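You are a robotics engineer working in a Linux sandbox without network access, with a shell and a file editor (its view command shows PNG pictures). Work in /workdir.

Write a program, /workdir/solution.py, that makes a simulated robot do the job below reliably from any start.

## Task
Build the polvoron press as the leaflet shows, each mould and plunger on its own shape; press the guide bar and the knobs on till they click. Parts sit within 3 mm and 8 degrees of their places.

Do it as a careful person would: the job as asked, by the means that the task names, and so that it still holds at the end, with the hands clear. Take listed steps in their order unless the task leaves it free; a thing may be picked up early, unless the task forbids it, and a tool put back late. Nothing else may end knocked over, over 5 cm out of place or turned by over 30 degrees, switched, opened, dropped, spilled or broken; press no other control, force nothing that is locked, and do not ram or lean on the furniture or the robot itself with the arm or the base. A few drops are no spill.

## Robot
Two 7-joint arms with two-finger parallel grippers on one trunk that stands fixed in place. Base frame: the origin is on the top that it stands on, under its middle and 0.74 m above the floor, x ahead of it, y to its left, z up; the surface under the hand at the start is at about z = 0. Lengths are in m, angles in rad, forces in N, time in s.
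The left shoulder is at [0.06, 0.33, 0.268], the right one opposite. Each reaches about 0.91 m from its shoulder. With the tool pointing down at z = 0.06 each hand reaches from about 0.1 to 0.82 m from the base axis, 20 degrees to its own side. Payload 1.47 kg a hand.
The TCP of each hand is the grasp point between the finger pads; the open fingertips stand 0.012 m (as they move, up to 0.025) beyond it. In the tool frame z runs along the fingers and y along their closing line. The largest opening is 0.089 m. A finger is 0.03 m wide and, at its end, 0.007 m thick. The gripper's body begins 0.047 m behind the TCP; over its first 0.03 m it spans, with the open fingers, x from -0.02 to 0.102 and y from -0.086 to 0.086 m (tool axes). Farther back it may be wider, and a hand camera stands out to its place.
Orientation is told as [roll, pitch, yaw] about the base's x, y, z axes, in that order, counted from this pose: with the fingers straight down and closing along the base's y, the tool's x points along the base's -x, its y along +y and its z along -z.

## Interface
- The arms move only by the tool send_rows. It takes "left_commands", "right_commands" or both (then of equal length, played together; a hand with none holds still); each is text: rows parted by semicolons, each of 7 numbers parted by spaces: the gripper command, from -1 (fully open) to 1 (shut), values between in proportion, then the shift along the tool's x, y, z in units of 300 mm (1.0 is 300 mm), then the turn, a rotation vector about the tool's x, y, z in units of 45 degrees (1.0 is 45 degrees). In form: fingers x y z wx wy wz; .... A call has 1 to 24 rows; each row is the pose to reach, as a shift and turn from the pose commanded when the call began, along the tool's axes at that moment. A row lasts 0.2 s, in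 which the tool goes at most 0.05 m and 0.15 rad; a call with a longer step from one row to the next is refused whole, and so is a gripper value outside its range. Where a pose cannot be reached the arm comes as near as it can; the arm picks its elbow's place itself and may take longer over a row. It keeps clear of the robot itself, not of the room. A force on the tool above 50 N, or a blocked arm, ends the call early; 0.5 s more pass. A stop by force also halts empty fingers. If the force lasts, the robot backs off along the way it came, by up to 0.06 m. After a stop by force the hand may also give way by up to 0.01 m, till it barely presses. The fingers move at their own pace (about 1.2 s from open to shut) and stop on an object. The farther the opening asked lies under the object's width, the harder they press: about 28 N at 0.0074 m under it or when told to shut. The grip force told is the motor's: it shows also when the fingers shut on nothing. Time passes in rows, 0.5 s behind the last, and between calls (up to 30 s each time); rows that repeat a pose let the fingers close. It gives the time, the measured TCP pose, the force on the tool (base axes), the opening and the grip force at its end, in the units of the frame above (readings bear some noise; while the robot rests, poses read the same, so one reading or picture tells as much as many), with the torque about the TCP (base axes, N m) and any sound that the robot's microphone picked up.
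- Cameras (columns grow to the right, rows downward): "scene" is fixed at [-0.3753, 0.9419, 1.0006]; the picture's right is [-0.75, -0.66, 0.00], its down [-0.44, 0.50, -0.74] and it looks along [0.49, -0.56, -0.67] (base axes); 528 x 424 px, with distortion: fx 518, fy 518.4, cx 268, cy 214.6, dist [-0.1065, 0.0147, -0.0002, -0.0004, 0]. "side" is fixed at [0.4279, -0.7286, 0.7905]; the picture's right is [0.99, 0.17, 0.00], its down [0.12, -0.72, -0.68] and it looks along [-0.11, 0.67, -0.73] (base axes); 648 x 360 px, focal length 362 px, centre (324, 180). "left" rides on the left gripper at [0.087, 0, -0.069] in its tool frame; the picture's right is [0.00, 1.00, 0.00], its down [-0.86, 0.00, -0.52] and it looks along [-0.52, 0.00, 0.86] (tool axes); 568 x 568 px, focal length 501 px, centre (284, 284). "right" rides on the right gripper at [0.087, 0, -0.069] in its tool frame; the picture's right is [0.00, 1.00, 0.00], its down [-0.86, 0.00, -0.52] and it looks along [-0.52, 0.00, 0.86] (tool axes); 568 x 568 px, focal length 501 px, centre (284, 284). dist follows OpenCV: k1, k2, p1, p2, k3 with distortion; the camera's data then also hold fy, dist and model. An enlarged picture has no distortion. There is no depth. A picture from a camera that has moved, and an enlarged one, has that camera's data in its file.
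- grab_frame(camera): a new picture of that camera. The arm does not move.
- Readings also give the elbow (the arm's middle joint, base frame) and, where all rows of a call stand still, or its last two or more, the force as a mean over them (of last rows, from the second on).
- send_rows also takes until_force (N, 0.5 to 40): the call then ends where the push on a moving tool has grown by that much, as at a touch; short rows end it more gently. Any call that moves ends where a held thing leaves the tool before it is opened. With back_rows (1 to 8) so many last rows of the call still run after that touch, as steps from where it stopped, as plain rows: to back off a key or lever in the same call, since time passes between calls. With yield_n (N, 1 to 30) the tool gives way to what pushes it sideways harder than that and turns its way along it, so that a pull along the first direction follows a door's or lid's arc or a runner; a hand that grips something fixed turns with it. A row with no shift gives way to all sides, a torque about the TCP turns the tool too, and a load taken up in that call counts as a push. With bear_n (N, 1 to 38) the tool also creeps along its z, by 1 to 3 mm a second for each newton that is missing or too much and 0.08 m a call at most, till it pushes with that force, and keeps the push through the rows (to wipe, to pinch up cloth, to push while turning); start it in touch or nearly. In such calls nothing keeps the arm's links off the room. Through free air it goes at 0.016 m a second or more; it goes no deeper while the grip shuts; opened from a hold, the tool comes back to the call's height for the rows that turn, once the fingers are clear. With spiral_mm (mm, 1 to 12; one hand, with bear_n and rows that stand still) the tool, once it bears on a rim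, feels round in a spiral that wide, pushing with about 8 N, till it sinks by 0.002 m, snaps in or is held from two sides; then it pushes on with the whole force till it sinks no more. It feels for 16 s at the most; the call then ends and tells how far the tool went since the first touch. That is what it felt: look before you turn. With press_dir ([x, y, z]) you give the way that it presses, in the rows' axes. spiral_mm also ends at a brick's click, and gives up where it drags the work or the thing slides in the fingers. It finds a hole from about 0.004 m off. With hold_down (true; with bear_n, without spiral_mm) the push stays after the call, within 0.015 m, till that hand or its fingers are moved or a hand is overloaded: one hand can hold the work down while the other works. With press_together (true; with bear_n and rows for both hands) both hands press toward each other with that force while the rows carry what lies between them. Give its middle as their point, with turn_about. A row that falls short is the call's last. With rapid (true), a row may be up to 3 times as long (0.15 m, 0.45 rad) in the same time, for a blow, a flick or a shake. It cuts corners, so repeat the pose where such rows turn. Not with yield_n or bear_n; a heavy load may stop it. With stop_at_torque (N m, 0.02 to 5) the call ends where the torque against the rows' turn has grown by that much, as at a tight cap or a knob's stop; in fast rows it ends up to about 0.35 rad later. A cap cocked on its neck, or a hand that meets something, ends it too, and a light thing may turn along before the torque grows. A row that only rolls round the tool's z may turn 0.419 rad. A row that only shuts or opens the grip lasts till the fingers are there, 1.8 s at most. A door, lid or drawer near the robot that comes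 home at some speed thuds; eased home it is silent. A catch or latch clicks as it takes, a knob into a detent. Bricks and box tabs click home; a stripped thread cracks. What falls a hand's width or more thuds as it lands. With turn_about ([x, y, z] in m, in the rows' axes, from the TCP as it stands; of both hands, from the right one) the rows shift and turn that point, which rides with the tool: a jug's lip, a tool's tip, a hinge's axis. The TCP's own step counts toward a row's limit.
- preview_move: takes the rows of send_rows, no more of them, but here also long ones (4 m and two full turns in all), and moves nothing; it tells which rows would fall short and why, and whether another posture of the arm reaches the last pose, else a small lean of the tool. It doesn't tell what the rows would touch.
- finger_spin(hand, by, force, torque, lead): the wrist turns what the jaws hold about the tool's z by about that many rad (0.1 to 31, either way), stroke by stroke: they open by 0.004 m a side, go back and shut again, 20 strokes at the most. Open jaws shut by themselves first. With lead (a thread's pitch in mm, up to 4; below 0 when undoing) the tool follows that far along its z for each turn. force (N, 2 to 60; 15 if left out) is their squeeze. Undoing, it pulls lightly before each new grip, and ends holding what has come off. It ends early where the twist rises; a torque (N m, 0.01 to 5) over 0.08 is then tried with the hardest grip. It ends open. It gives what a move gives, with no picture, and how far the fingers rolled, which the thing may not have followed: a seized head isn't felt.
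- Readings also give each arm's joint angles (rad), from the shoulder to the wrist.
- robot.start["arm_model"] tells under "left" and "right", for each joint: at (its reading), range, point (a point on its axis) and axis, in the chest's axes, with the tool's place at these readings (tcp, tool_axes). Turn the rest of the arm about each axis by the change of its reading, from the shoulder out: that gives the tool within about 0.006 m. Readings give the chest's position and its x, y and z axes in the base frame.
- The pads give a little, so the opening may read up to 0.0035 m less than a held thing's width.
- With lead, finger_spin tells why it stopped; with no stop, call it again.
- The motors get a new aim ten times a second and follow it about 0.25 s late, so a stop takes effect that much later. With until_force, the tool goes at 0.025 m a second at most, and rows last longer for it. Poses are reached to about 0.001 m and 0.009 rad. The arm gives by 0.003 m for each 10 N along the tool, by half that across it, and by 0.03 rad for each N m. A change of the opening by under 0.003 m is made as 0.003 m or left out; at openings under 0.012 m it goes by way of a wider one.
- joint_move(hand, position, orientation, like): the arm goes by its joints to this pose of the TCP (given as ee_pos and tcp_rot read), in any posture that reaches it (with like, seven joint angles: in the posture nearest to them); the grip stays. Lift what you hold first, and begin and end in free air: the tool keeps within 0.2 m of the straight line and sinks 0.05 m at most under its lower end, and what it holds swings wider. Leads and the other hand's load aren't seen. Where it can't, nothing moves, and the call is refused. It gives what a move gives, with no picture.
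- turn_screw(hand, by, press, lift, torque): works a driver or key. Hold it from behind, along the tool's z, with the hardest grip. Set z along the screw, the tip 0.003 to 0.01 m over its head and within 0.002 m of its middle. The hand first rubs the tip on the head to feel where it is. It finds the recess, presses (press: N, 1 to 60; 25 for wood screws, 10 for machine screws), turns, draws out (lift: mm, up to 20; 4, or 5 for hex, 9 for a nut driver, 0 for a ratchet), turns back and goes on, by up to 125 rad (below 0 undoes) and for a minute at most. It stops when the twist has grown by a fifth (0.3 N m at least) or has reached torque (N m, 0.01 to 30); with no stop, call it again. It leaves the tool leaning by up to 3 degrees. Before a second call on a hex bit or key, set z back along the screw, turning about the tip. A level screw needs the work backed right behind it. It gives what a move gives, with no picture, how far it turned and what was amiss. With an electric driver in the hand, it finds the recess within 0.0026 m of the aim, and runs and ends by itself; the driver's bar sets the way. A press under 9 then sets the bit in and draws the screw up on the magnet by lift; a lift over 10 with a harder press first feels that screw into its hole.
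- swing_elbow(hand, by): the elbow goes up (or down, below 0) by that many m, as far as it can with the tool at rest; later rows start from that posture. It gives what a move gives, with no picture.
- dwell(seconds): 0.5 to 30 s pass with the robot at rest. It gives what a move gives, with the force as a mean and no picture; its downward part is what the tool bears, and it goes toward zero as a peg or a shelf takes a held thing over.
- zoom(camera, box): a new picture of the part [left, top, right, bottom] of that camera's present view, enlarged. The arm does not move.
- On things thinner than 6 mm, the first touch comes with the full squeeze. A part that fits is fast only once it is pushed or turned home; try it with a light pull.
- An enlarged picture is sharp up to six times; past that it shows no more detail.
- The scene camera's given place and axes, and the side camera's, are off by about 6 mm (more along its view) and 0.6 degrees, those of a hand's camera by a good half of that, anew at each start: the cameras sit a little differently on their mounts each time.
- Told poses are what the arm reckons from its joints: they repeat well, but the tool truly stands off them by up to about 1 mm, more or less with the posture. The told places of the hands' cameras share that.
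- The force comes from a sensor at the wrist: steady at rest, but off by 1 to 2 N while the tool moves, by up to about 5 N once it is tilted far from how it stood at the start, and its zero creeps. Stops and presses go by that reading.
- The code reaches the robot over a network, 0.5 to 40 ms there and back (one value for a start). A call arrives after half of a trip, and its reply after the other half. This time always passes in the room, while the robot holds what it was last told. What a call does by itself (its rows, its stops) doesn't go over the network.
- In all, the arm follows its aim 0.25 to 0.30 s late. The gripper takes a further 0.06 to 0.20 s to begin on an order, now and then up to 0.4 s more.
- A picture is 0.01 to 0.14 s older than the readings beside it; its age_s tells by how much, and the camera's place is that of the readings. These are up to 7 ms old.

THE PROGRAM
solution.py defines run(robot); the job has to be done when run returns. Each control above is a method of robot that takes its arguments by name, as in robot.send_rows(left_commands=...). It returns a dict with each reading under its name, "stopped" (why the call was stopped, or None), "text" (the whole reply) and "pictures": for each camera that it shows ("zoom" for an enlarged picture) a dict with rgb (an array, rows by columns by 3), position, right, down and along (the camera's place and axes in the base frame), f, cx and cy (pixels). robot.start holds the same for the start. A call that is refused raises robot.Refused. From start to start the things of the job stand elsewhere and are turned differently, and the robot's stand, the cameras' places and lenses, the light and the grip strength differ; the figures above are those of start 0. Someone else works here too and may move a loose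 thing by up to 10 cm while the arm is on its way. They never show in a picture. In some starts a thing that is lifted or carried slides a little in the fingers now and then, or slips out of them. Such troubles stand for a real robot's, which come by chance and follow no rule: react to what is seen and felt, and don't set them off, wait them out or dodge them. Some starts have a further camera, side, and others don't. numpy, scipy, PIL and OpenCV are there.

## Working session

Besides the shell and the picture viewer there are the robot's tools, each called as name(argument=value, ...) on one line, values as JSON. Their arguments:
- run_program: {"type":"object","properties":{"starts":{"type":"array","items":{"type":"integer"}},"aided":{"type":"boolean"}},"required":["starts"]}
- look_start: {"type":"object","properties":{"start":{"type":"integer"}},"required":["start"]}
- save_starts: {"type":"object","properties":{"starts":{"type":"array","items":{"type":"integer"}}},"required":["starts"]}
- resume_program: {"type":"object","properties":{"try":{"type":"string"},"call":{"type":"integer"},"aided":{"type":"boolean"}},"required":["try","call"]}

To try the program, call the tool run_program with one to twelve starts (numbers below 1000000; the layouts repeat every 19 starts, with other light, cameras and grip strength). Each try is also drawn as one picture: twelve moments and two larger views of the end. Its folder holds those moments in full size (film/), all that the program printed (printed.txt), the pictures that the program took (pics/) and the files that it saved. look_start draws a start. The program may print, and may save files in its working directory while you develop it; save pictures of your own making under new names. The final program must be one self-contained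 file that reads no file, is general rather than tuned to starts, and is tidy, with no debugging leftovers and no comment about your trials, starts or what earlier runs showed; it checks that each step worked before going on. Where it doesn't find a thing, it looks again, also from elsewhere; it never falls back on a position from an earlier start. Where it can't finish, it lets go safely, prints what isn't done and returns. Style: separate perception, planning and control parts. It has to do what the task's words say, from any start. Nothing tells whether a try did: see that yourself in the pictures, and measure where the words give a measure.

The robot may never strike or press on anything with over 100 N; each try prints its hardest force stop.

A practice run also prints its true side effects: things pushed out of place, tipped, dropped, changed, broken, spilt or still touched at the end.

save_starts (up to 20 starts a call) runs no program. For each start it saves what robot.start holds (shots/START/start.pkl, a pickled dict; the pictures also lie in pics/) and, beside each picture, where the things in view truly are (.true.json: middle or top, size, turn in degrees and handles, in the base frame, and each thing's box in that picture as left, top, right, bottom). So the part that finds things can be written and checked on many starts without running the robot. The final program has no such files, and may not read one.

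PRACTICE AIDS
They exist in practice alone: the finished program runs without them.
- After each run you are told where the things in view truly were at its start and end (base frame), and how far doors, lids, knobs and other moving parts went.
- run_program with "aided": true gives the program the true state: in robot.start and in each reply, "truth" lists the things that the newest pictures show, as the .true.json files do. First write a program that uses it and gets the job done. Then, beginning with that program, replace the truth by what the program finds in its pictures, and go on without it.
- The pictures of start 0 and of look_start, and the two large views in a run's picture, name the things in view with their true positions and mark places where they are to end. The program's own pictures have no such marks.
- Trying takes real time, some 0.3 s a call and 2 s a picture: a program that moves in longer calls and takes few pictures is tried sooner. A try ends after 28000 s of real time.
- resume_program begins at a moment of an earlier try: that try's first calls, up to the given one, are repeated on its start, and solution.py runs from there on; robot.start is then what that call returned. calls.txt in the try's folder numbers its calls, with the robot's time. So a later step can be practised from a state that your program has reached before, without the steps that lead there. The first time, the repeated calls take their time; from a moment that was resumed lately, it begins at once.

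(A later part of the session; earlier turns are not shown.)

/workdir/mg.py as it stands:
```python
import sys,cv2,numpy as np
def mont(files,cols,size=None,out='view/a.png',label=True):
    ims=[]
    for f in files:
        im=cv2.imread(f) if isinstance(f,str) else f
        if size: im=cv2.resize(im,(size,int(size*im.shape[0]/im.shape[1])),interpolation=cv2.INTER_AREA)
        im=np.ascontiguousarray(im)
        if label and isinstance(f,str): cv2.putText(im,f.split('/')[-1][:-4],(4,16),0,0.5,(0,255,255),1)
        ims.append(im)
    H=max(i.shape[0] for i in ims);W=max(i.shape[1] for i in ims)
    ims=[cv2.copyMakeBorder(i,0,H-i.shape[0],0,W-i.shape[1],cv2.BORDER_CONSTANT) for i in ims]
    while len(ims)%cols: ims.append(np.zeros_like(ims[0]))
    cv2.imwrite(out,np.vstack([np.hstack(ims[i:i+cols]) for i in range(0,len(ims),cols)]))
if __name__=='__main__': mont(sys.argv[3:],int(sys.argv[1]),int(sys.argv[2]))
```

```bash
cd /workdir; cut -c1-330 runs/009_start25/log.txt | tail -n +123 | grep -v -e confirm -e carried -e '  down' | head -75; python3 mg.py 4 380 runs/009_start25/v00[6-9]*_d.jpg runs/009_start25/v01[6-9]*_d.jpg
```

```text
[398s c415]   insert -0.3 [-0.52 -0.68  2.42]
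[400s c419]   seated 0.99 46 (0.1 0.9 0.5 y0.0 t0.2)
[400s c419] plan guide bar right 0.31 (405.9 -440.2 16.4 y-174.9 t1.1) -175.0 -88.0
[413s c434]   grip 0.026 0.026000000000000002 27.6
[419s c439]   line None held 1.0 (0.3 -0.4 -0.4 y0.6 t0.3) | bed 0.95 (359.7 -10.5 0.5 y-87.3 t0.0) | err (1.3 1.8 60.6 y-0.0 t0.3)
[422s c443]   line 0.015 held 1.0 (-0.0 -0.0 -0.0 y-0.0 t0.3) | bed 0.94 (359.9 -10.5 0.6 y-87.3 t0.0) | err (-0.2 -0.3 55.4 y-0.0 t0.6)
[425s c447]   line 0.003 held 1.0 (0.0 -0.0 0.0 y-0.0 t0.1) | bed 0.92 (359.7 -10.5 0.6 y-87.4 t0.0) | err (-0.8 -0.2 43.9 y-0.0 t0.1)
[427s c451]   line 0.003 held 1.0 (-0.0 -0.0 0.0 y0.0 t0.0) | bed 0.95 (359.8 -10.4 0.6 y-87.4 t0.0) | err (0.6 0.5 43.5 y-0.0 t0.6)
[432s c454]   insert -0.0 [-0.08 -0.03  0.42]
[435s c456]   press -0.1 [-0.16  0.15  0.14]
[435s c457]     part at 0.84 (-0.5 0.3 0.6 y0.0 t0.1)
[438s c459]   press -0.1 [-0.63 -0.21  0.56]
[438s c460]     part at 0.78 (-0.5 0.4 0.6 y0.0 t0.1)
[440s c462]   press -0.1 [-0.25 -0.53  0.43]
[440s c463]     part at 0.79 (-0.6 0.5 0.6 y0.0 t0.2)
[443s c467]   seated 0.86 122 (-0.4 0.6 0.9 y0.0 t0.6)
[443s c467] plan yellow knob left 1.12 (464.2 390.0 7.2 y0.0 t0.0) -135.0 168.0
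[456s c479]   grip 0.0232 0.0237 27.7
[461s c484]   line None held 0.81 (0.1 -0.0 0.6 y0.3 t3.1) | bed 0.86 (359.9 -9.4 -0.6 y-87.5 t0.0) | err (-0.5 -1.5 39.2 y0.5 t2.9)
[463s c488]   line 0.015 held 0.76 (-1.0 -0.6 -0.6 y-1.8 t5.1) | bed 0.82 (359.9 -9.5 -0.7 y-87.6 t0.0) | err (-0.8 0.1 27.0 y-2.0 t4.8)
[466s c492]   line 0.003 held 0.76 (0.7 0.5 0.6 y-0.4 t3.8) | bed 0.85 (359.9 -9.5 -0.7 y-87.6 t0.0) | err (0.1 0.1 15.1 y-0.5 t3.6)
[470s c495]   insert 3.6 [-0.29 -0.32  1.66]
[472s c496]    * send_rows {'heard': 'snap'}
[473s c497]   press 2.5 [1.57 0.05 0.39]
[473s c498]     part at 0.8 (0.2 0.7 2.8 y-0.8 t1.1)
[476s c500]   press 2.2 [ 1.1  -0.46  0.11]
[476s c501]     part at 0.8 (-0.3 -0.7 2.0 y0.1 t2.8)
[479s c503]   press 2.1 [ 1.4  -0.62 -0.13]
[479s c504]     part at 0.84 (-0.6 -1.0 2.0 y0.2 t3.4)
[482s c508]   seated 0.89 81 (0.2 -1.5 3.8 y-0.0 t12.2)
[482s c508] plan purple knob left 0.59 (351.8 390.2 7.3 y0.0 t0.0) -60.0 -133.0
[493s c519]   grip 0.0241 0.0237 28.4
[498s c524]   line None held 0.73 (0.5 -0.6 -0.3 y0.3 t2.6) | bed 0.65 (359.1 -9.6 0.1 y-87.4 t0.0) | err (0.4 -2.4 36.5 y-0.0 t2.6)
[501s c528]   line 0.015 held 0.73 (-0.2 0.1 0.1 y-0.8 t1.1) | bed 0.69 (358.2 -9.7 -0.8 y-87.2 t0.0) | err (-0.3 1.1 27.8 y-1.0 t0.9)
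[503s c532]   line 0.003 held 0.72 (-0.1 0.2 0.1 y0.1 t0.8) | bed 0.71 (358.5 -9.7 -0.8 y-87.2 t0.0) | err (-0.2 0.1 15.2 y0.1 t0.9)
[508s c535]   insert 3.1 [-0.22 -0.82  0.59]
[511s c537]   press 3.4 [-0.1  -0.92  0.57]
[511s c538]     part at 0.76 (-0.8 0.2 3.4 y0.0 t3.1)
[514s c540]   press 3.1 [ 0.01 -0.81  1.33]
[514s c541]     part at 0.76 (0.1 0.7 3.3 y0.1 t4.2)
[517s c543]   press 3.1 [-0.12 -0.71  1.42]
[517s c544]     part at 0.74 (0.7 -0.0 2.7 y0.6 t1.0)
[520s c548]   seated 0.86 80 (0.0 0.3 5.1 y-0.0 t9.7)
[520s c548] plan red knob left 0.09 (408.2 390.3 6.2 y0.0 t0.0) 165.0 123.0
[533s c559]   grip 0.0235 0.0237 27.9
[538s c564]   line None held 0.79 (-1.4 0.3 0.0 y-0.4 t2.3) | bed 0.7 (361.4 -9.3 0.4 y-87.4 t0.0) | err (-4.3 -1.1 39.3 y-0.1 t2.2)
[542s c568]   line 0.015 held 0.78 (-0.1 0.1 -0.1 y-0.4 t0.8) | bed 0.67 (361.4 -9.4 0.4 y-87.4 t0.0) | err (-0.1 -0.4 26.5 y-0.5 t1.1)
[545s c572]   line 0.003 held 0.79 (-0.0 -0.0 -0.0 y0.3 t0.2) | bed 0.69 (361.0 -9.9 1.0 y-87.8 t0.0) | err (-0.4 -0.4 14.9 y0.6 t0.3)
[547s c576]   line 0.003 held 0.81 (0.1 0.0 0.0 y-0.8 t0.8) | bed 0.67 (361.4 -9.6 0.8 y-87.4 t0.0) | err (0.5 0.1 15.0 y-1.1 t0.4)
[551s c579]   insert 1.3 [-0.95  1.03  6.34]
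[553s c580]    * send_rows {'heard': 'snap'}
[554s c581]   press -0.3 [-0.67  0.58  0.28]
[554s c582]     part at 0.81 (-0.6 0.2 -0.1 y-1.7 t2.3)
[556s c584]   press -0.3 [ 0.71 -0.25 -0.24]
[556s c585]     part at 0.79 (-0.2 -0.7 0.1 y-1.7 t2.3)
[559s c587]   press -0.3 [ 0.07 -0.39  0.21]
[559s c588]     part at 0.78 (0.1 -0.3 0.3 y-1.7 t2.0)
[562s c592]   seated 0.91 81 (-0.2 -1.3 -0.2 y0.0 t2.7)
[562s c592] plan green knob left 1.25 (295.6 390.1 7.6 y-0.0 t0.0) 75.0 3.0
[574s c603]   grip 0.0235 0.0237 28.5
[579s c608]   line None held 0.76 (-0.1 0.0 0.7 y0.1 t0.7) | bed 0.61 (359.7 -9.9 0.4 y-87.5 t0.0) | err (0.3 1.0 37.7 y-0.2 t0.5)
[583s c612]   line 0.015 held 0.78 (-0.1 -0.2 0.1 y-0.4 t1.7) | bed 0.61 (359.8 -9.7 0.4 y-87.5 t0.0) | err (-0.3 -1.0 27.6 y-0.0 t1.8)
[585s c616]   line 0.003 held 0.78 (-0.1 -0.1 0.1 y-0.1 t0.6) | bed 0.59 (359.7 -9.5 0.6 y-87.5 t0.0) | err (0.3 0.4 14.9 y-0.2 t0.5)
[589s c620]   line 0.003 held 0.78 (-0.2 -0.1 0.1 y-1.2 t1.4) | bed 0.59 (359.7 -9.6 0.8 y-87.5 t0.0) | err (-0.3 -0.5 14.9 y-1.5 t1.1)
[594s c623]   insert 1.6 [-0.99  0.21  6.67]
[596s c624]    * send_rows {'heard': 'snap'}
[597s c625]   press 0.5 [-0.56 -0.31  0.69]
[597s c626]     part at 0.8 (0.3 0.9 0.5 y0.2 t0.7)
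[600s c628]   press 0.7 [ 0.05 -0.53  1.18]
[600s c629]     part at 0.83 (-0.7 0.1 1.6 y0.6 t2.2)
[603s c631]   press 0.6 [ 0.63 -1.34  0.74]
[603s c632]     part at 0.82 (-0.7 0.5 1.3 y0.4 t1.6)
[606s c636]   seated 0.82 81 (0.1 0.3 -0.2 y-0.0 t3.2)
[606s c636] plan blue knob left 2.71 (216.5 355.2 7.7 y-0.0 t0.0) -165.0 138.0
[620s c647]   grip 0.0232 0.0237 28.5
```

View /workdir/view/a.png

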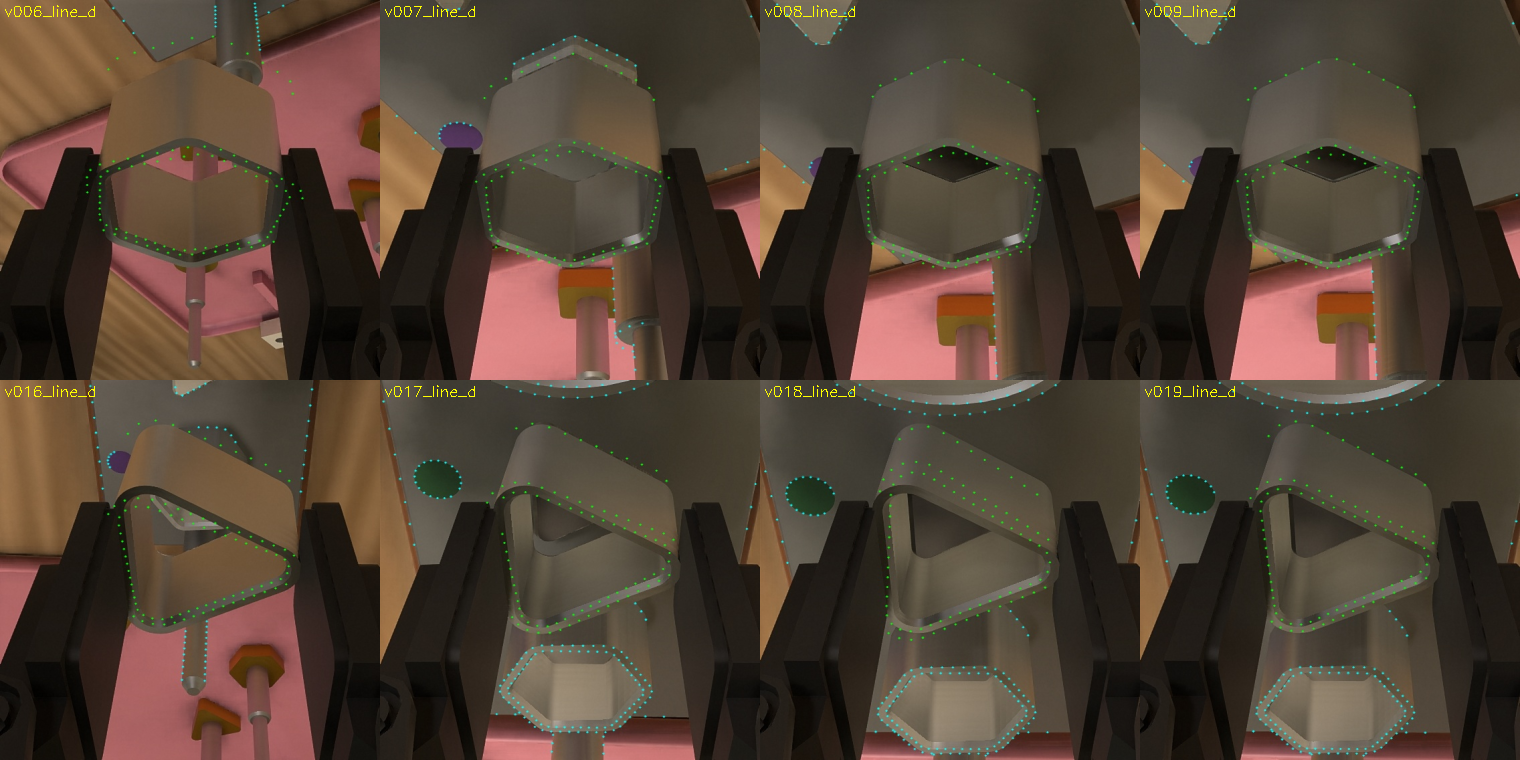

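```bash
cd /workdir && wc -l src/*.py && cat build.sh && cat src/g_job.py
```

```text
   95 src/a_geometry.py
  118 src/b1_shapes.py
  114 src/b2_kit.py
   36 src/b3_hand.py
   84 src/c_kinematics.py
  204 src/d1_views.py
  133 src/d2_finding.py
  133 src/d3_scene.py
   83 src/e1_motion.py
  102 src/e2_transfer.py
  101 src/f1_arm.py
  217 src/g_job.py
 1420 total
#!/bin/bash
# build.sh dev|final
cd /workdir; python3 - "$1" <<'P'
import glob,sys
s='\n\n'.join(open(f).read().rstrip('\n')+'\n' for f in sorted(glob.glob('src/*.py')))
if sys.argv[1]=='dev': s+=open('devtail.py').read()
open('solution.py','w').write(s)
P
python3 -c "compile(open('/workdir/solution.py').read(),'s','exec')"
class Setback(Exception):
    """A step did not work out; the part is looked for and tried again."""


SURVEY_SPOTS = (("right", 0.32, 0.3), ("left", 0.32, 0.3), ("left", 0.32, 0.0), ("right", 0.3, 0.52),
                ("left", 0.3, 0.52), ("left", 0.12, 0.14), ("right", 0.12, 0.14), ("left", 0.15, 0.55),
                ("right", 0.15, 0.55), ("left", 0.45, 0.2), ("right", 0.45, 0.2))
PITCHES = (0, -0.2, 0.2, -0.35, 0.35, -0.5, -0.65)


class Job:
    def __init__(self, robot):
        self.arms = {side: Arm(robot, side) for side in ("left", "right")}
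        self.arm = self.arms["left"]
        self.scene = Scene()

    # ---- getting about ----

    def reach_aside(self, arm):
        """How far to its own side a hand may go: not much beyond where things were seen to stand."""
        outward = np.sign(arm.kinematics.shoulder[1])
        return max([0.38] + [outward * place[1, 3] + 0.15 for _, place in self.scene.things()])

    def engage(self, side, busy):
        """Makes this arm the working one, and takes the other out of the way of the busy points."""
        self.arm = self.arms[side]
        other = next(arm for arm in self.arms.values() if arm is not self.arm)
        if distance_to(other.aim[:3, 3], busy) < 0.42:
            parking = plan_parking(other.kinematics, busy, self.reach_aside(other))
            if difference(parking, other.aim)[0] > 0.03:
                other.travel(parking)
        return self.arm

    def look_at(self, side, target, distance):
        arm = self.engage(side, [target])
        tool = plan_look(arm.kinematics, arm.posture, target, distance, self.reach_aside(arm))
        if tool is None:
            return False
        arm.open_to(FULL_OPENING)
        return arm.travel(tool)

    # ---- finding things ----

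    def survey(self, done):
        for side, x, y in SURVEY_SPOTS:
            if not done() and self.look_at(side, np.array([x, y if side == "left" else -y, 0]), 0.45):
                self.scene.survey(self.arm.look)

    def calibrate(self, side):
        scene, views = self.scene, []
        arm = self.engage(side, [carry(scene.bed, [x, 0, 0]) for x in (-0.1, 0.1)])
        middle = carry(scene.bed, UP * PLATE_Z)
        bearing = np.arctan2(*(middle - arm.kinematics.shoulder)[1::-1])
        for yaw, pitch in ((0.8, 0.1), (2.3, 0.45), (3.9, 0.0), (5.5, 0.3)):
            if arm.travel(viewing_pose(middle, 0.32, bearing + yaw, pitch)):
                views += [arm.look(carry(scene.bed, [x, -0.01, PLATE_Z]), 0.06) for x in (-0.085, 0.085)]
        arm.mount, scene.bed, agreement = calibrate(scene.assembly(), at_height(scene.bed, 0), views)
        log('calibrated', side, len(views), agreement, desc(scene.bed), (inverse(CAMERA_MOUNT) @ arm.mount)[:3, 3] * 1000, turn_vector((inverse(CAMERA_MOUNT) @ arm.mount)[:3, :3]) * 1000)

    def find(self, part, around):
        """Looks for a part around a point, then everywhere."""
        if around is not None:
            side = min(self.arms, key=lambda name: distance_to(self.arms[name].kinematics.shoulder, [around]))
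            if self.look_at(side, around * [1, 1, 0], 0.42):
                self.scene.survey(self.arm.look)
        self.survey(lambda: part.pose is not None)

    # ---- one part ----

    def choose(self, part):
        arms = {side: (arm.kinematics, 0.0 if arm is self.arm else 1.0) for side, arm in self.arms.items()}
        transfers = plan_transfers(self.scene, part, seat_turns(part), arms, PITCHES[:1])
        if not transfers or transfers[0].cost > 2.5:
            transfers = plan_transfers(self.scene, part, seat_turns(part), arms, PITCHES)
        return transfers

    def approach(self, part):
        scene = self.scene
        transfers = self.choose(part)
        if not transfers:
            raise Setback("no way to take it")
        transfer = transfers[0]
        pick, place = part.pose @ transfer.grip.tool, scene.bed @ transfer.goal @ transfer.grip.tool
        log('plan', part.name, transfer.side, round(transfer.cost, 2), desc(part.pose), np.degrees(tool_yaw(pick)).round(), np.degrees(tool_yaw(place)).round())
        arm = self.engage(transfer.side, [pick[:3, 3], place[:3, 3]])
        if not arm.travel(at_height(pick, TRAVEL_Z)):
            raise Setback("the way to it is blocked")
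        arm.open_to(transfer.grip.width + PICK_ROOM)
        before = part.pose
        if not scene.confirm(part, arm.look):
            raise Setback("it is not where it was")
        log('  confirm', desc(part.pose))
        return transfer

    def pick(self, part, grip):
        arm = self.arm
        above = part.kind.height - part.kind.fingertip_z + 12 * MM
        arm.move(shifted(part.pose @ grip.tool, UP * (above + 10 * MM)))
        if not self.scene.confirm(part, arm.look):
            raise Setback("it is not where it was")
        log('  confirm', desc(part.pose))
        tool = part.pose @ grip.tool
        arm.move(shifted(tool, UP * above))
        arm.move(tool, 5 * MM, until_force=5)
        log('  down', (arm.aim[:3, 3] - tool[:3, 3]) * 1000, arm.reply['stopped'])
        arm.open_to(0)
        log('  grip', arm.opening, grip.width, arm.reading('grasp_force'))
        if abs(arm.opening - grip.width) > 4 * MM:
            raise Setback("the fingers did not get it")
        return inverse(arm.aim) @ part.pose

    def check_hold(self):
        if self.arm.opening < 5 * MM:
            raise Setback("it slipped out of the fingers")

    def carry_over(self, part, hold, goal):
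        arm = self.arm
        arm.move(carrying(arm.aim, hold))
        self.check_hold()
        above = carrying(self.scene.bed @ goal @ inverse(hold), hold)
        posture, _ = best_posture(arm.kinematics, above)
        ok = arm.follow(route(arm.kinematics, arm.aim, above, posture[6] - arm.posture[6]))
        log('  carried', ok, arm.posture, posture)
        self.check_hold()

    def line_up(self, part, hold, goal):
        arm, scene = self.arm, self.scene
        for gap in (None, 15 * MM, 3 * MM, 3 * MM):
            if gap:
                tool = scene.bed @ shifted(goal, UP * (part.kind.entry + gap)) @ inverse(hold)
                if gap < 10 * MM:
                    arm.move(tool, 5 * MM, until_force=6)
                else:
                    arm.move(tool)
                self.check_hold()
            close = arm.look((arm.aim @ hold)[:3, 3] + UP * part.kind.outline_z / 2, 0.065 if part.kind is BAR else 0.04)
            held = scene.fit_held(part, close, hold)
            moved = inverse(close.tool @ hold) @ held.pose
            if held.good(0.5):
                hold = inverse(close.tool) @ held.pose
            wide = arm.look()
            bed = scene.track_bed([wide, close], [(part.model, close.tool @ hold)])
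            error = inverse(scene.bed @ goal) @ arm.aim @ hold
            log('  line', gap, 'held', round(held.score, 2), desc(moved), '| bed', round(bed.score, 2), desc(scene.bed), '| err', desc(error))
            snap('line', close, [(part.model, held.pose)], [(scene.assembly(), scene.bed)])
            if gap == 3 * MM and np.hypot(*error[:2, 3]) < 0.35 * MM:
                break
        return hold

    def insert(self, part, hold, goal):
        arm = self.arm
        tool = self.scene.bed @ goal @ inverse(hold)
        arm.move(at_height(tool, arm.aim[2, 3]))
        for _ in range(4):
            arm.move(at_height(arm.aim, tool[2, 3] - 2 * MM), 4 * MM, until_force=8)
            arm.rest()
            left = arm.measured()[2, 3] - tool[2, 3]
            log('  insert', round(left * 1000, 1), arm.reading('mean force'))
            force = arm.reading("mean force")
            if left < 1.2 * MM or np.hypot(*force[:2]) < 1.5:
                break
            arm.move(shifted(arm.aim, force * [0.15 * MM, 0.15 * MM, 0.3 * MM]))
        if part.kind.clicks:
            for n in (15, 12, 12):
                arm.move(shifted(arm.aim, -UP * 12 * MM), 2 * MM, until_force=n)
                arm.rest()
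                log('  press', round((arm.measured()[2, 3] - tool[2, 3]) * 1000, 1), arm.reading('mean force'))
                view = arm.look(part.pose[:3, 3] * 0 + (arm.aim @ hold)[:3, 3], 0.05)
                held = self.scene.fit_held(part, view, hold)
                log('    part at', round(held.score, 2), desc(inverse(self.scene.bed @ goal) @ held.pose))
                arm.aim = arm.measured()

    def release(self, part, grip):
        arm = self.arm
        arm.open_to(grip.width + RELEASE_ROOM)
        arm.move(shifted(arm.aim, UP * (part.kind.height - part.kind.fingertip_z + 25 * MM)))

    def verify(self, part):
        view = self.arm.look(self.scene.seat_of(part)[:3, 3] + UP * part.kind.height / 2, 0.06)
        fit = self.scene.seating(part, view)
        log('  seated', round(fit.score, 2), round(fit.support), desc(fit.pose))
        snap('seated', view, [(part.model, self.scene.seat_of(part) @ fit.pose)], [])
        part.fitted = True

    def fit(self, part):
        transfer = self.approach(part)
        hold = self.pick(part, transfer.grip)
        self.carry_over(part, hold, transfer.goal)
        hold = self.line_up(part, hold, transfer.goal)
        self.insert(part, hold, transfer.goal)
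        self.release(part, transfer.grip)
        self.verify(part)

    def run(self):
        scene = self.scene
        self.survey(lambda: scene.bed is not None and not scene.missing())
        log('survey', [(p.name, desc(p.pose) if p.pose is not None else None) for p in scene.parts])
        for side in ("right", "left"):
            self.calibrate(side)
        for part in scene.parts:
            for attempt in range(3):
                around = None if part.pose is None else part.pose[:3, 3]
                try:
                    if part.pose is None:
                        raise Setback("it was not found")
                    self.fit(part)
                    break
                except Setback as setback:
                    log('SETBACK', part.name, setback)
                    self.arm.open_to(0.05)
                    part.pose = None
                    self.find(part, around)
        self.arm.move(at_height(self.arm.aim, 0.25))


def run(robot):
    Job(robot).run()
```

```bash
cd /workdir && cat src/a_geometry.py src/b1_shapes.py src/b2_kit.py src/b3_hand.py
```

```text
"""Builds the polvoron press: moulds, plungers, guide bar and knobs, in the leaflet's order."""
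import colorsys
import functools
import itertools
from dataclasses import dataclass

import cv2
import numpy as np
from scipy import ndimage
from scipy.spatial.transform import Rotation

# ======================================================================================
# Geometry. Poses are 4 x 4 matrices in the base frame; lengths are in m, angles in rad.
# ======================================================================================

MM = 1e-3
UP = np.array([0.0, 0.0, 1.0])
FINGERS_DOWN = np.diag([-1.0, 1.0, -1.0])


def unit(v):
    v = np.asarray(v, float)
    return v / (np.linalg.norm(v, axis=-1, keepdims=True) + 1e-12)


def wrap(angle, period=2 * np.pi):
    return (angle + period / 2) % period - period / 2


def spaced(low, high, spacing):
    return np.linspace(low, high, int(np.ceil((high - low) / spacing - 1e-6)) + 1)


def turn(rotvec):
    return Rotation.from_rotvec(rotvec).as_matrix()


def turn_vector(matrix):
    return Rotation.from_matrix(matrix).as_rotvec()


def pose(position=(0, 0, 0), rotation=None):
    result = np.eye(4)
    result[:3, 3] = position
    if rotation is not None:
        result[:3, :3] = rotation
    return result


def upright(x, y, z, yaw=0.0):
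    return pose((x, y, z), turn(UP * yaw))


def inverse(a):
    return pose(-a[:3, :3].T @ a[:3, 3], a[:3, :3].T)


def carry(a, points):
    """Points given in the frame of the pose a, told in the frame outside it."""
    return np.asarray(points, float) @ a[:3, :3].T + a[:3, 3]


def shifted(a, by):
    return pose(a[:3, 3] + by, a[:3, :3])


def at_height(a, z):
    return shifted(a, UP * (z - a[2, 3]))


def yaw_of(a):
    return np.arctan2(a[1, 0] - a[0, 1], a[0, 0] + a[1, 1])


def tilt_of(a):
    return np.arccos(np.clip(a[2, 2], -1, 1))


def difference(a, b):
    """Distance and angle between two poses."""
    return np.linalg.norm(a[:3, 3] - b[:3, 3]), np.linalg.norm(turn_vector(a[:3, :3].T @ b[:3, :3]))


def between(a, b, share):
    swing = turn_vector(a[:3, :3].T @ b[:3, :3])
    return pose(a[:3, 3] + share * (b[:3, 3] - a[:3, 3]), a[:3, :3] @ turn(share * swing))


def tool_pose(position, yaw, pitch=0.0):
    """The tool with its fingers down, pitched about its closing line and then turned by yaw."""
    return pose(position, turn(UP * yaw) @ turn([0, pitch, 0]) @ FINGERS_DOWN)


def tool_yaw(tool):
    return np.arctan2(-tool[0, 1], tool[1, 1])
@dataclass(frozen=True)
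class Shape:
    """A convex outline: a regular polygon with round corners, a circle or an ellipse."""
    name: str
    sides: int
    inradius: float
    corner: float = 0.0
    first_side: float = 0.0
    long_radius: float = 0.0

    @property
    def period(self):
        """The smallest turn that maps the outline onto itself; 0 for a circle."""
        return 2 * np.pi / self.sides if self.sides else (np.pi if self.long_radius else 0.0)

    def outline(self, grow=0.0, count=48):
        """Evenly spaced points on the outline moved outward by grow, with their normals."""
        angles = np.linspace(0, 2 * np.pi, 361) + self.first_side + 1e-4
        normals = np.c_[np.cos(angles), np.sin(angles)]
        if self.sides:
            facing = angles - wrap(angles - self.first_side - self.period / 2, self.period)
            radius = max(self.corner + grow, 0.0)
            core = (self.inradius + grow - radius) / np.cos(np.pi / self.sides)
            points = core * np.c_[np.cos(facing), np.sin(facing)] + radius * normals
        else:
            radii = np.array([self.inradius, self.long_radius or self.inradius])
            points = radii ** 2 * normals / np.linalg.norm(radii * normals, axis=1, keepdims=True) + grow * normals
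        length = np.r_[0, np.cumsum(np.linalg.norm(np.diff(points, axis=0), axis=1))]
        stations = (np.arange(count) + 0.5) * length[-1] / count
        points, normals = (np.c_[np.interp(stations, length, v[:, 0]), np.interp(stations, length, v[:, 1])]
                           for v in (points, normals))
        return points, unit(normals)


def circle(radius):
    return Shape("circle", 0, radius)


class Model:
    """A thing's form: sampled edges, upright rods, convex solids that hide them, and points on its skin."""

    def __init__(self):
        self.points, self.tangents, self.weights = np.zeros((0, 3)), np.zeros((0, 3)), np.zeros(0)
        self.rods, self.solids, self.skin = [], [], np.zeros((0, 3))

    def _add(self, points, tangents, weight):
        self.points = np.vstack([self.points, points])
        self.tangents = np.vstack([self.tangents, tangents])
        self.weights = np.r_[self.weights, np.ones(len(points)) * weight]
        return self

    def loop(self, shape, z, grow=0.0, at=(0, 0), count=48, weight=1.0):
        points, normals = shape.outline(grow, count)
        return self._add(np.c_[points + at, np.full(count, z)], np.cross(UP, np.c_[normals, np.zeros(count)]), weight)

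    def line(self, start, end, count, weight=1.0):
        start, end = np.array(start, float), np.array(end, float)
        points = start + np.outer((np.arange(count) + 0.5) / count, end - start)
        return self._add(points, np.tile(unit(end - start), (count, 1)), weight)

    def rectangle(self, half_x, half_y, z, spacing, weight=1.0):
        corners = [(half_x, half_y, z), (-half_x, half_y, z), (-half_x, -half_y, z), (half_x, -half_y, z)]
        for i, start in enumerate(corners):
            self.line(start, corners[(i + 1) % 4], int(2 * (half_y if i % 2 else half_x) / spacing) + 3, weight)
        return self

    def prism(self, shape, low, high, grow=0.0, at=(0, 0)):
        points, normals = shape.outline(grow, 24)
        faces = np.vstack([np.c_[normals, np.zeros(24)], UP, -UP])
        self.solids.append((faces, np.r_[((points + at) * normals).sum(1), high, -low]))
        ring = points[::2 if shape.inradius > 10 * MM else 4] + at
        self.skin = np.vstack([self.skin, *(np.c_[ring, np.full(len(ring), z)] for z in spaced(low, high, 13 * MM))])
        return self

    def box(self, low, high, spacing=13 * MM):
        self.solids.append((np.vstack([np.eye(3), -np.eye(3)]), np.r_[high, np.negative(low)]))
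        grid = np.meshgrid(*(spaced(a, b, spacing) for a, b in zip(low, high)))
        self.skin = np.vstack([self.skin, np.stack(grid, -1).reshape(-1, 3)])
        return self

    def include(self, other, place):
        """Adds another model that stands upright at a place in this one's frame."""
        rotation, shift = place[:3, :3], place[:3, 3]
        self._add(carry(place, other.points), other.tangents @ rotation.T, other.weights)
        self.rods += [(rotation[:2, :2] @ at + shift[:2], radius, low + shift[2], high + shift[2], weight)
                      for at, radius, low, high, weight in other.rods]
        self.solids += [(faces @ rotation.T, offsets + faces @ rotation.T @ shift) for faces, offsets in other.solids]
        self.skin = np.vstack([self.skin, carry(place, other.skin)])
        return self

    def rod(self, radius, low, high, at=(0, 0), weight=1.0):
        self.rods.append((np.array(at, float), radius, low, high, weight))
        return self.prism(circle(radius), low, high, at=at)

    def edges(self, eye):
        """Points, tangents and weights of all edges, with the outlines of the rods as seen from eye."""
        seen = Model()._add(self.points, self.tangents, self.weights)
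        for at, radius, low, high, weight in self.rods:
            toward = eye[:2] - at
            distance = np.linalg.norm(toward)
            if distance > 1.5 * radius:
                for sign in (1, -1):
                    angle = np.arctan2(toward[1], toward[0]) + sign * np.arccos(radius / distance)
                    foot = at + radius * np.array([np.cos(angle), np.sin(angle)])
                    seen.line([*foot, low], [*foot, high], int((high - low) / (3 * MM)) + 2, weight)
        return seen.points, seen.tangents, seen.weights

    def hides(self, points, eye, margin=-0.4 * MM):
        """Which points lie behind or inside one of the solids, each grown by margin."""
        hidden = np.zeros(len(points), bool)
        for faces, offsets in self.solids:
            room = offsets + margin - points @ faces.T
            rate = (eye - points) @ faces.T
            rate = np.where(np.abs(rate) < 1e-12, 1e-12, rate)
            enter = np.where(rate < 0, room / rate, 0).max(1, initial=0)
            leave = np.where(rate > 0, room / rate, 1).min(1, initial=1)
            hidden |= enter < leave
        return hidden
PLATE_Z, BOSS_Z, SHOULDER_Z, POST_Z, POST_X = 20 * MM, 24.8 * MM, 68.6 * MM, 109 * MM, 140 * MM
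MOULD_HEIGHT, MOULD_WALL = 24 * MM, 3.5 * MM
HEAD_HEIGHT, PLUNGER_HEIGHT, STEM_RADIUS = 9.4 * MM, 78.1 * MM, 4 * MM
BAR_HALF_LENGTH, BAR_HALF_WIDTH, BAR_HEIGHT = 151 * MM, 13 * MM, 12 * MM
KNOB_RADIUS, KNOB_HEIGHT, KNOB_BORE_DEPTH = 11.85 * MM, 19 * MM, 12 * MM
DOT_Y, DOT_RADIUS = -36 * MM, 5.92 * MM


@dataclass(frozen=True)
class Station:
    """One of the five places along the bed: its raised shape and the colour of its dot and knob."""
    x: float
    shape: Shape
    colour: str


STATIONS = (
    Station(-104 * MM, Shape("round", 0, 15.6 * MM), "red"),
    Station(-52 * MM, Shape("square", 4, 14.06 * MM, 3.65 * MM), "blue"),
    Station(0.0, Shape("oval", 0, 12.6 * MM, long_radius=20.6 * MM), "yellow"),
    Station(52 * MM, Shape("triangular", 3, 11.6 * MM, 3.64 * MM, -np.pi / 2), "green"),
    Station(104 * MM, Shape("six-sided", 6, 15.07 * MM, 2.9 * MM), "purple"),
)


def bed_model():
    model = Model().rectangle(152 * MM, 45.7 * MM, PLATE_Z, 8 * MM, 0.2)
    model.box((-157 * MM, -50 * MM, 0), (157 * MM, 50 * MM, PLATE_Z - 0.5 * MM), 20 * MM)
    for station in STATIONS:
        at, shape = (station.x, 0), station.shape
        model.loop(circle(DOT_RADIUS), PLATE_Z, at=(station.x, DOT_Y), count=20)
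        model.loop(shape, BOSS_Z, -1.36 * MM, at, 36).loop(shape, PLATE_Z, 0, at, 36, 0.5)
        model.prism(shape, PLATE_Z, BOSS_Z - 1.4 * MM, 0, at)
    for at in ((-POST_X, 0), (POST_X, 0)):
        model.rod(8 * MM, PLATE_Z, SHOULDER_Z, at, 0.5).loop(circle(8 * MM), SHOULDER_Z, at=at, count=16, weight=0.5)
        model.rod(4 * MM, SHOULDER_Z, POST_Z - 3.3 * MM, at, 0.5)
    return model


def mould_model(shape):
    model = Model().loop(shape, MOULD_HEIGHT, MOULD_WALL).loop(shape, MOULD_HEIGHT, 1.3 * MM)
    return model.loop(shape, 0, MOULD_WALL, count=32, weight=0.3).prism(shape, 0, MOULD_HEIGHT, MOULD_WALL)


def plunger_model(shape):
    model = Model().loop(shape, HEAD_HEIGHT, -0.18 * MM, count=64).loop(shape, 1.3 * MM, -0.18 * MM, weight=0.3)
    model.prism(shape, 0, HEAD_HEIGHT, -0.18 * MM)
    model.rod(6.48 * MM, HEAD_HEIGHT, 38.8 * MM, weight=0.7).rod(STEM_RADIUS, 41 * MM, 75.8 * MM, weight=0.7)
    model.loop(circle(6.48 * MM), HEAD_HEIGHT, count=16, weight=0.3)
    model.loop(circle(6.48 * MM), 38.8 * MM, count=16, weight=0.3)
    model.loop(circle(STEM_RADIUS), 75.8 * MM, count=12, weight=0.5)
    return model.loop(circle(2.53 * MM), PLUNGER_HEIGHT, count=12, weight=0.7)


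def bar_model():
    model = Model().rectangle(BAR_HALF_LENGTH, BAR_HALF_WIDTH, BAR_HEIGHT, 5 * MM)
    model.rectangle(BAR_HALF_LENGTH, BAR_HALF_WIDTH, 0, 10 * MM, 0.2)
    for x, radius in [(s.x, 5.05 * MM) for s in STATIONS] + [(-POST_X, 4.55 * MM), (POST_X, 4.55 * MM)]:
        model.loop(circle(radius), BAR_HEIGHT, at=(x, 0), count=20)
    return model.box((-BAR_HALF_LENGTH, -BAR_HALF_WIDTH, 0), (BAR_HALF_LENGTH, BAR_HALF_WIDTH, BAR_HEIGHT))


def knob_model():
    side = circle(KNOB_RADIUS)
    model = Model().rod(KNOB_RADIUS, 0, 16 * MM).loop(side, 16 * MM).loop(side, 0, weight=0.6)
    return model.loop(side, 9.2 * MM, count=24, weight=0.3)


@dataclass(frozen=True)
class Kind:
    """What the parts of one kind share. Heights count from a part's underside."""
    name: str
    outline_z: float        # where the outline that shows best from above lies
    outline_grows: tuple    # how far that outline stands out from the part's shape
    height: float
    fingertip_z: float      # how far down the fingertips reach when they grip it
    entry: float            # how far above its seat it first meets what takes it
    clicks: bool = False


MOULD = Kind("mould", MOULD_HEIGHT, (MOULD_WALL, 1.0 * MM), MOULD_HEIGHT, 8 * MM, BOSS_Z - PLATE_Z)
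PLUNGER = Kind("plunger", HEAD_HEIGHT, (-0.18 * MM,), PLUNGER_HEIGHT, 24 * MM, PLATE_Z + MOULD_HEIGHT - BOSS_Z)
BAR = Kind("bar", BAR_HEIGHT, (0.0,), BAR_HEIGHT, -1 * MM, POST_Z - SHOULDER_Z, True)
KNOB = Kind("knob", 16 * MM, (0.0,), KNOB_HEIGHT, 3.5 * MM, KNOB_BORE_DEPTH, True)


@dataclass(eq=False)
class Part:
    """A part, its seat in the bed's frame, and where it was last seen (None while it is missing)."""
    name: str
    kind: Kind
    model: Model
    shape: Shape
    seat: np.ndarray
    colour: str = ""
    pose: np.ndarray = None
    fitted: bool = False

    @property
    def period(self):
        return np.pi if self.kind is BAR else self.shape.period


def kit():
    """All parts in the leaflet's order. The oval and the six-sided one lead, while the fingers have room beside them."""
    stations = [STATIONS[i] for i in (2, 4, 0, 3, 1)]
    moulds = [Part(f"{s.shape.name} mould", MOULD, mould_model(s.shape), s.shape, upright(s.x, 0, PLATE_Z))
              for s in stations]
    plungers = [Part(f"{s.shape.name} plunger", PLUNGER, plunger_model(s.shape), s.shape, upright(s.x, 0, BOSS_Z))
                for s in stations]
    bar = Part("guide bar", BAR, bar_model(), circle(5.05 * MM), upright(0, 0, SHOULDER_Z))
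    knobs = [Part(f"{s.colour} knob", KNOB, knob_model(), circle(KNOB_RADIUS),
                  upright(s.x, 0, BOSS_Z + PLUNGER_HEIGHT - KNOB_BORE_DEPTH), s.colour) for s in stations]
    return [*moulds, *plungers, bar, *knobs]
FULL_OPENING, PAD_HALF_WIDTH = 88.7 * MM, 15 * MM
CAMERA_TILT = np.arcsin(0.517)
CAMERA_MOUNT = pose((87 * MM, 0, -69.4 * MM), turn([0, -CAMERA_TILT, 0]) @ turn(UP * np.pi / 2))


def fingertip_reach(opening):
    """How far the fingertips stand beyond the TCP; they swing forward as they close."""
    sideways = 35 * MM - (FULL_OPENING - opening) / 2
    return np.sqrt((54.7 * MM) ** 2 - sideways ** 2) - 30 * MM


def hand_boxes(opening):
    """The hand as boxes (low corner, high corner) in the tool's frame: pads, their backs, knuckles, then the rest."""
    gap, tip = opening / 2 / MM, fingertip_reach(opening) / MM
    finger = np.array([[(-15, gap, tip - 40), (15, gap + 7, tip)],
                       [(-9, gap, tip - 45), (9, gap + 13, tip - 9)],
                       [(-14, gap, tip - 56), (14, gap + 26, tip - 42)]])
    links = 53 + 0.84 * gap
    body = [[(-14, -links, -85), (14, links, tip - 54)],
            [(-21, -52, -65), (31, 52, -47)],
            [(-27, -54, -90), (34, 54, -62)],
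            [(-58, -54, -150), (40, 54, -82)],
            [(-42, -42, -260), (42, 42, -150)],
            [(74, -14, -100), (112, 14, -64)],
            [(40, -7, -128), (90, 7, -86)]]
    fingers = np.stack([finger, np.sort(finger * [1, -1, 1], axis=1)], 1).reshape(-1, 2, 3)
    return np.vstack([fingers, body]) * MM


@functools.lru_cache(maxsize=64)
def finger_model(opening):
    """The two fingers as solids in the tool's frame."""
    model = Model()
    for low, high in hand_boxes(opening)[:6]:
        model.box(low, high)
    return model
```

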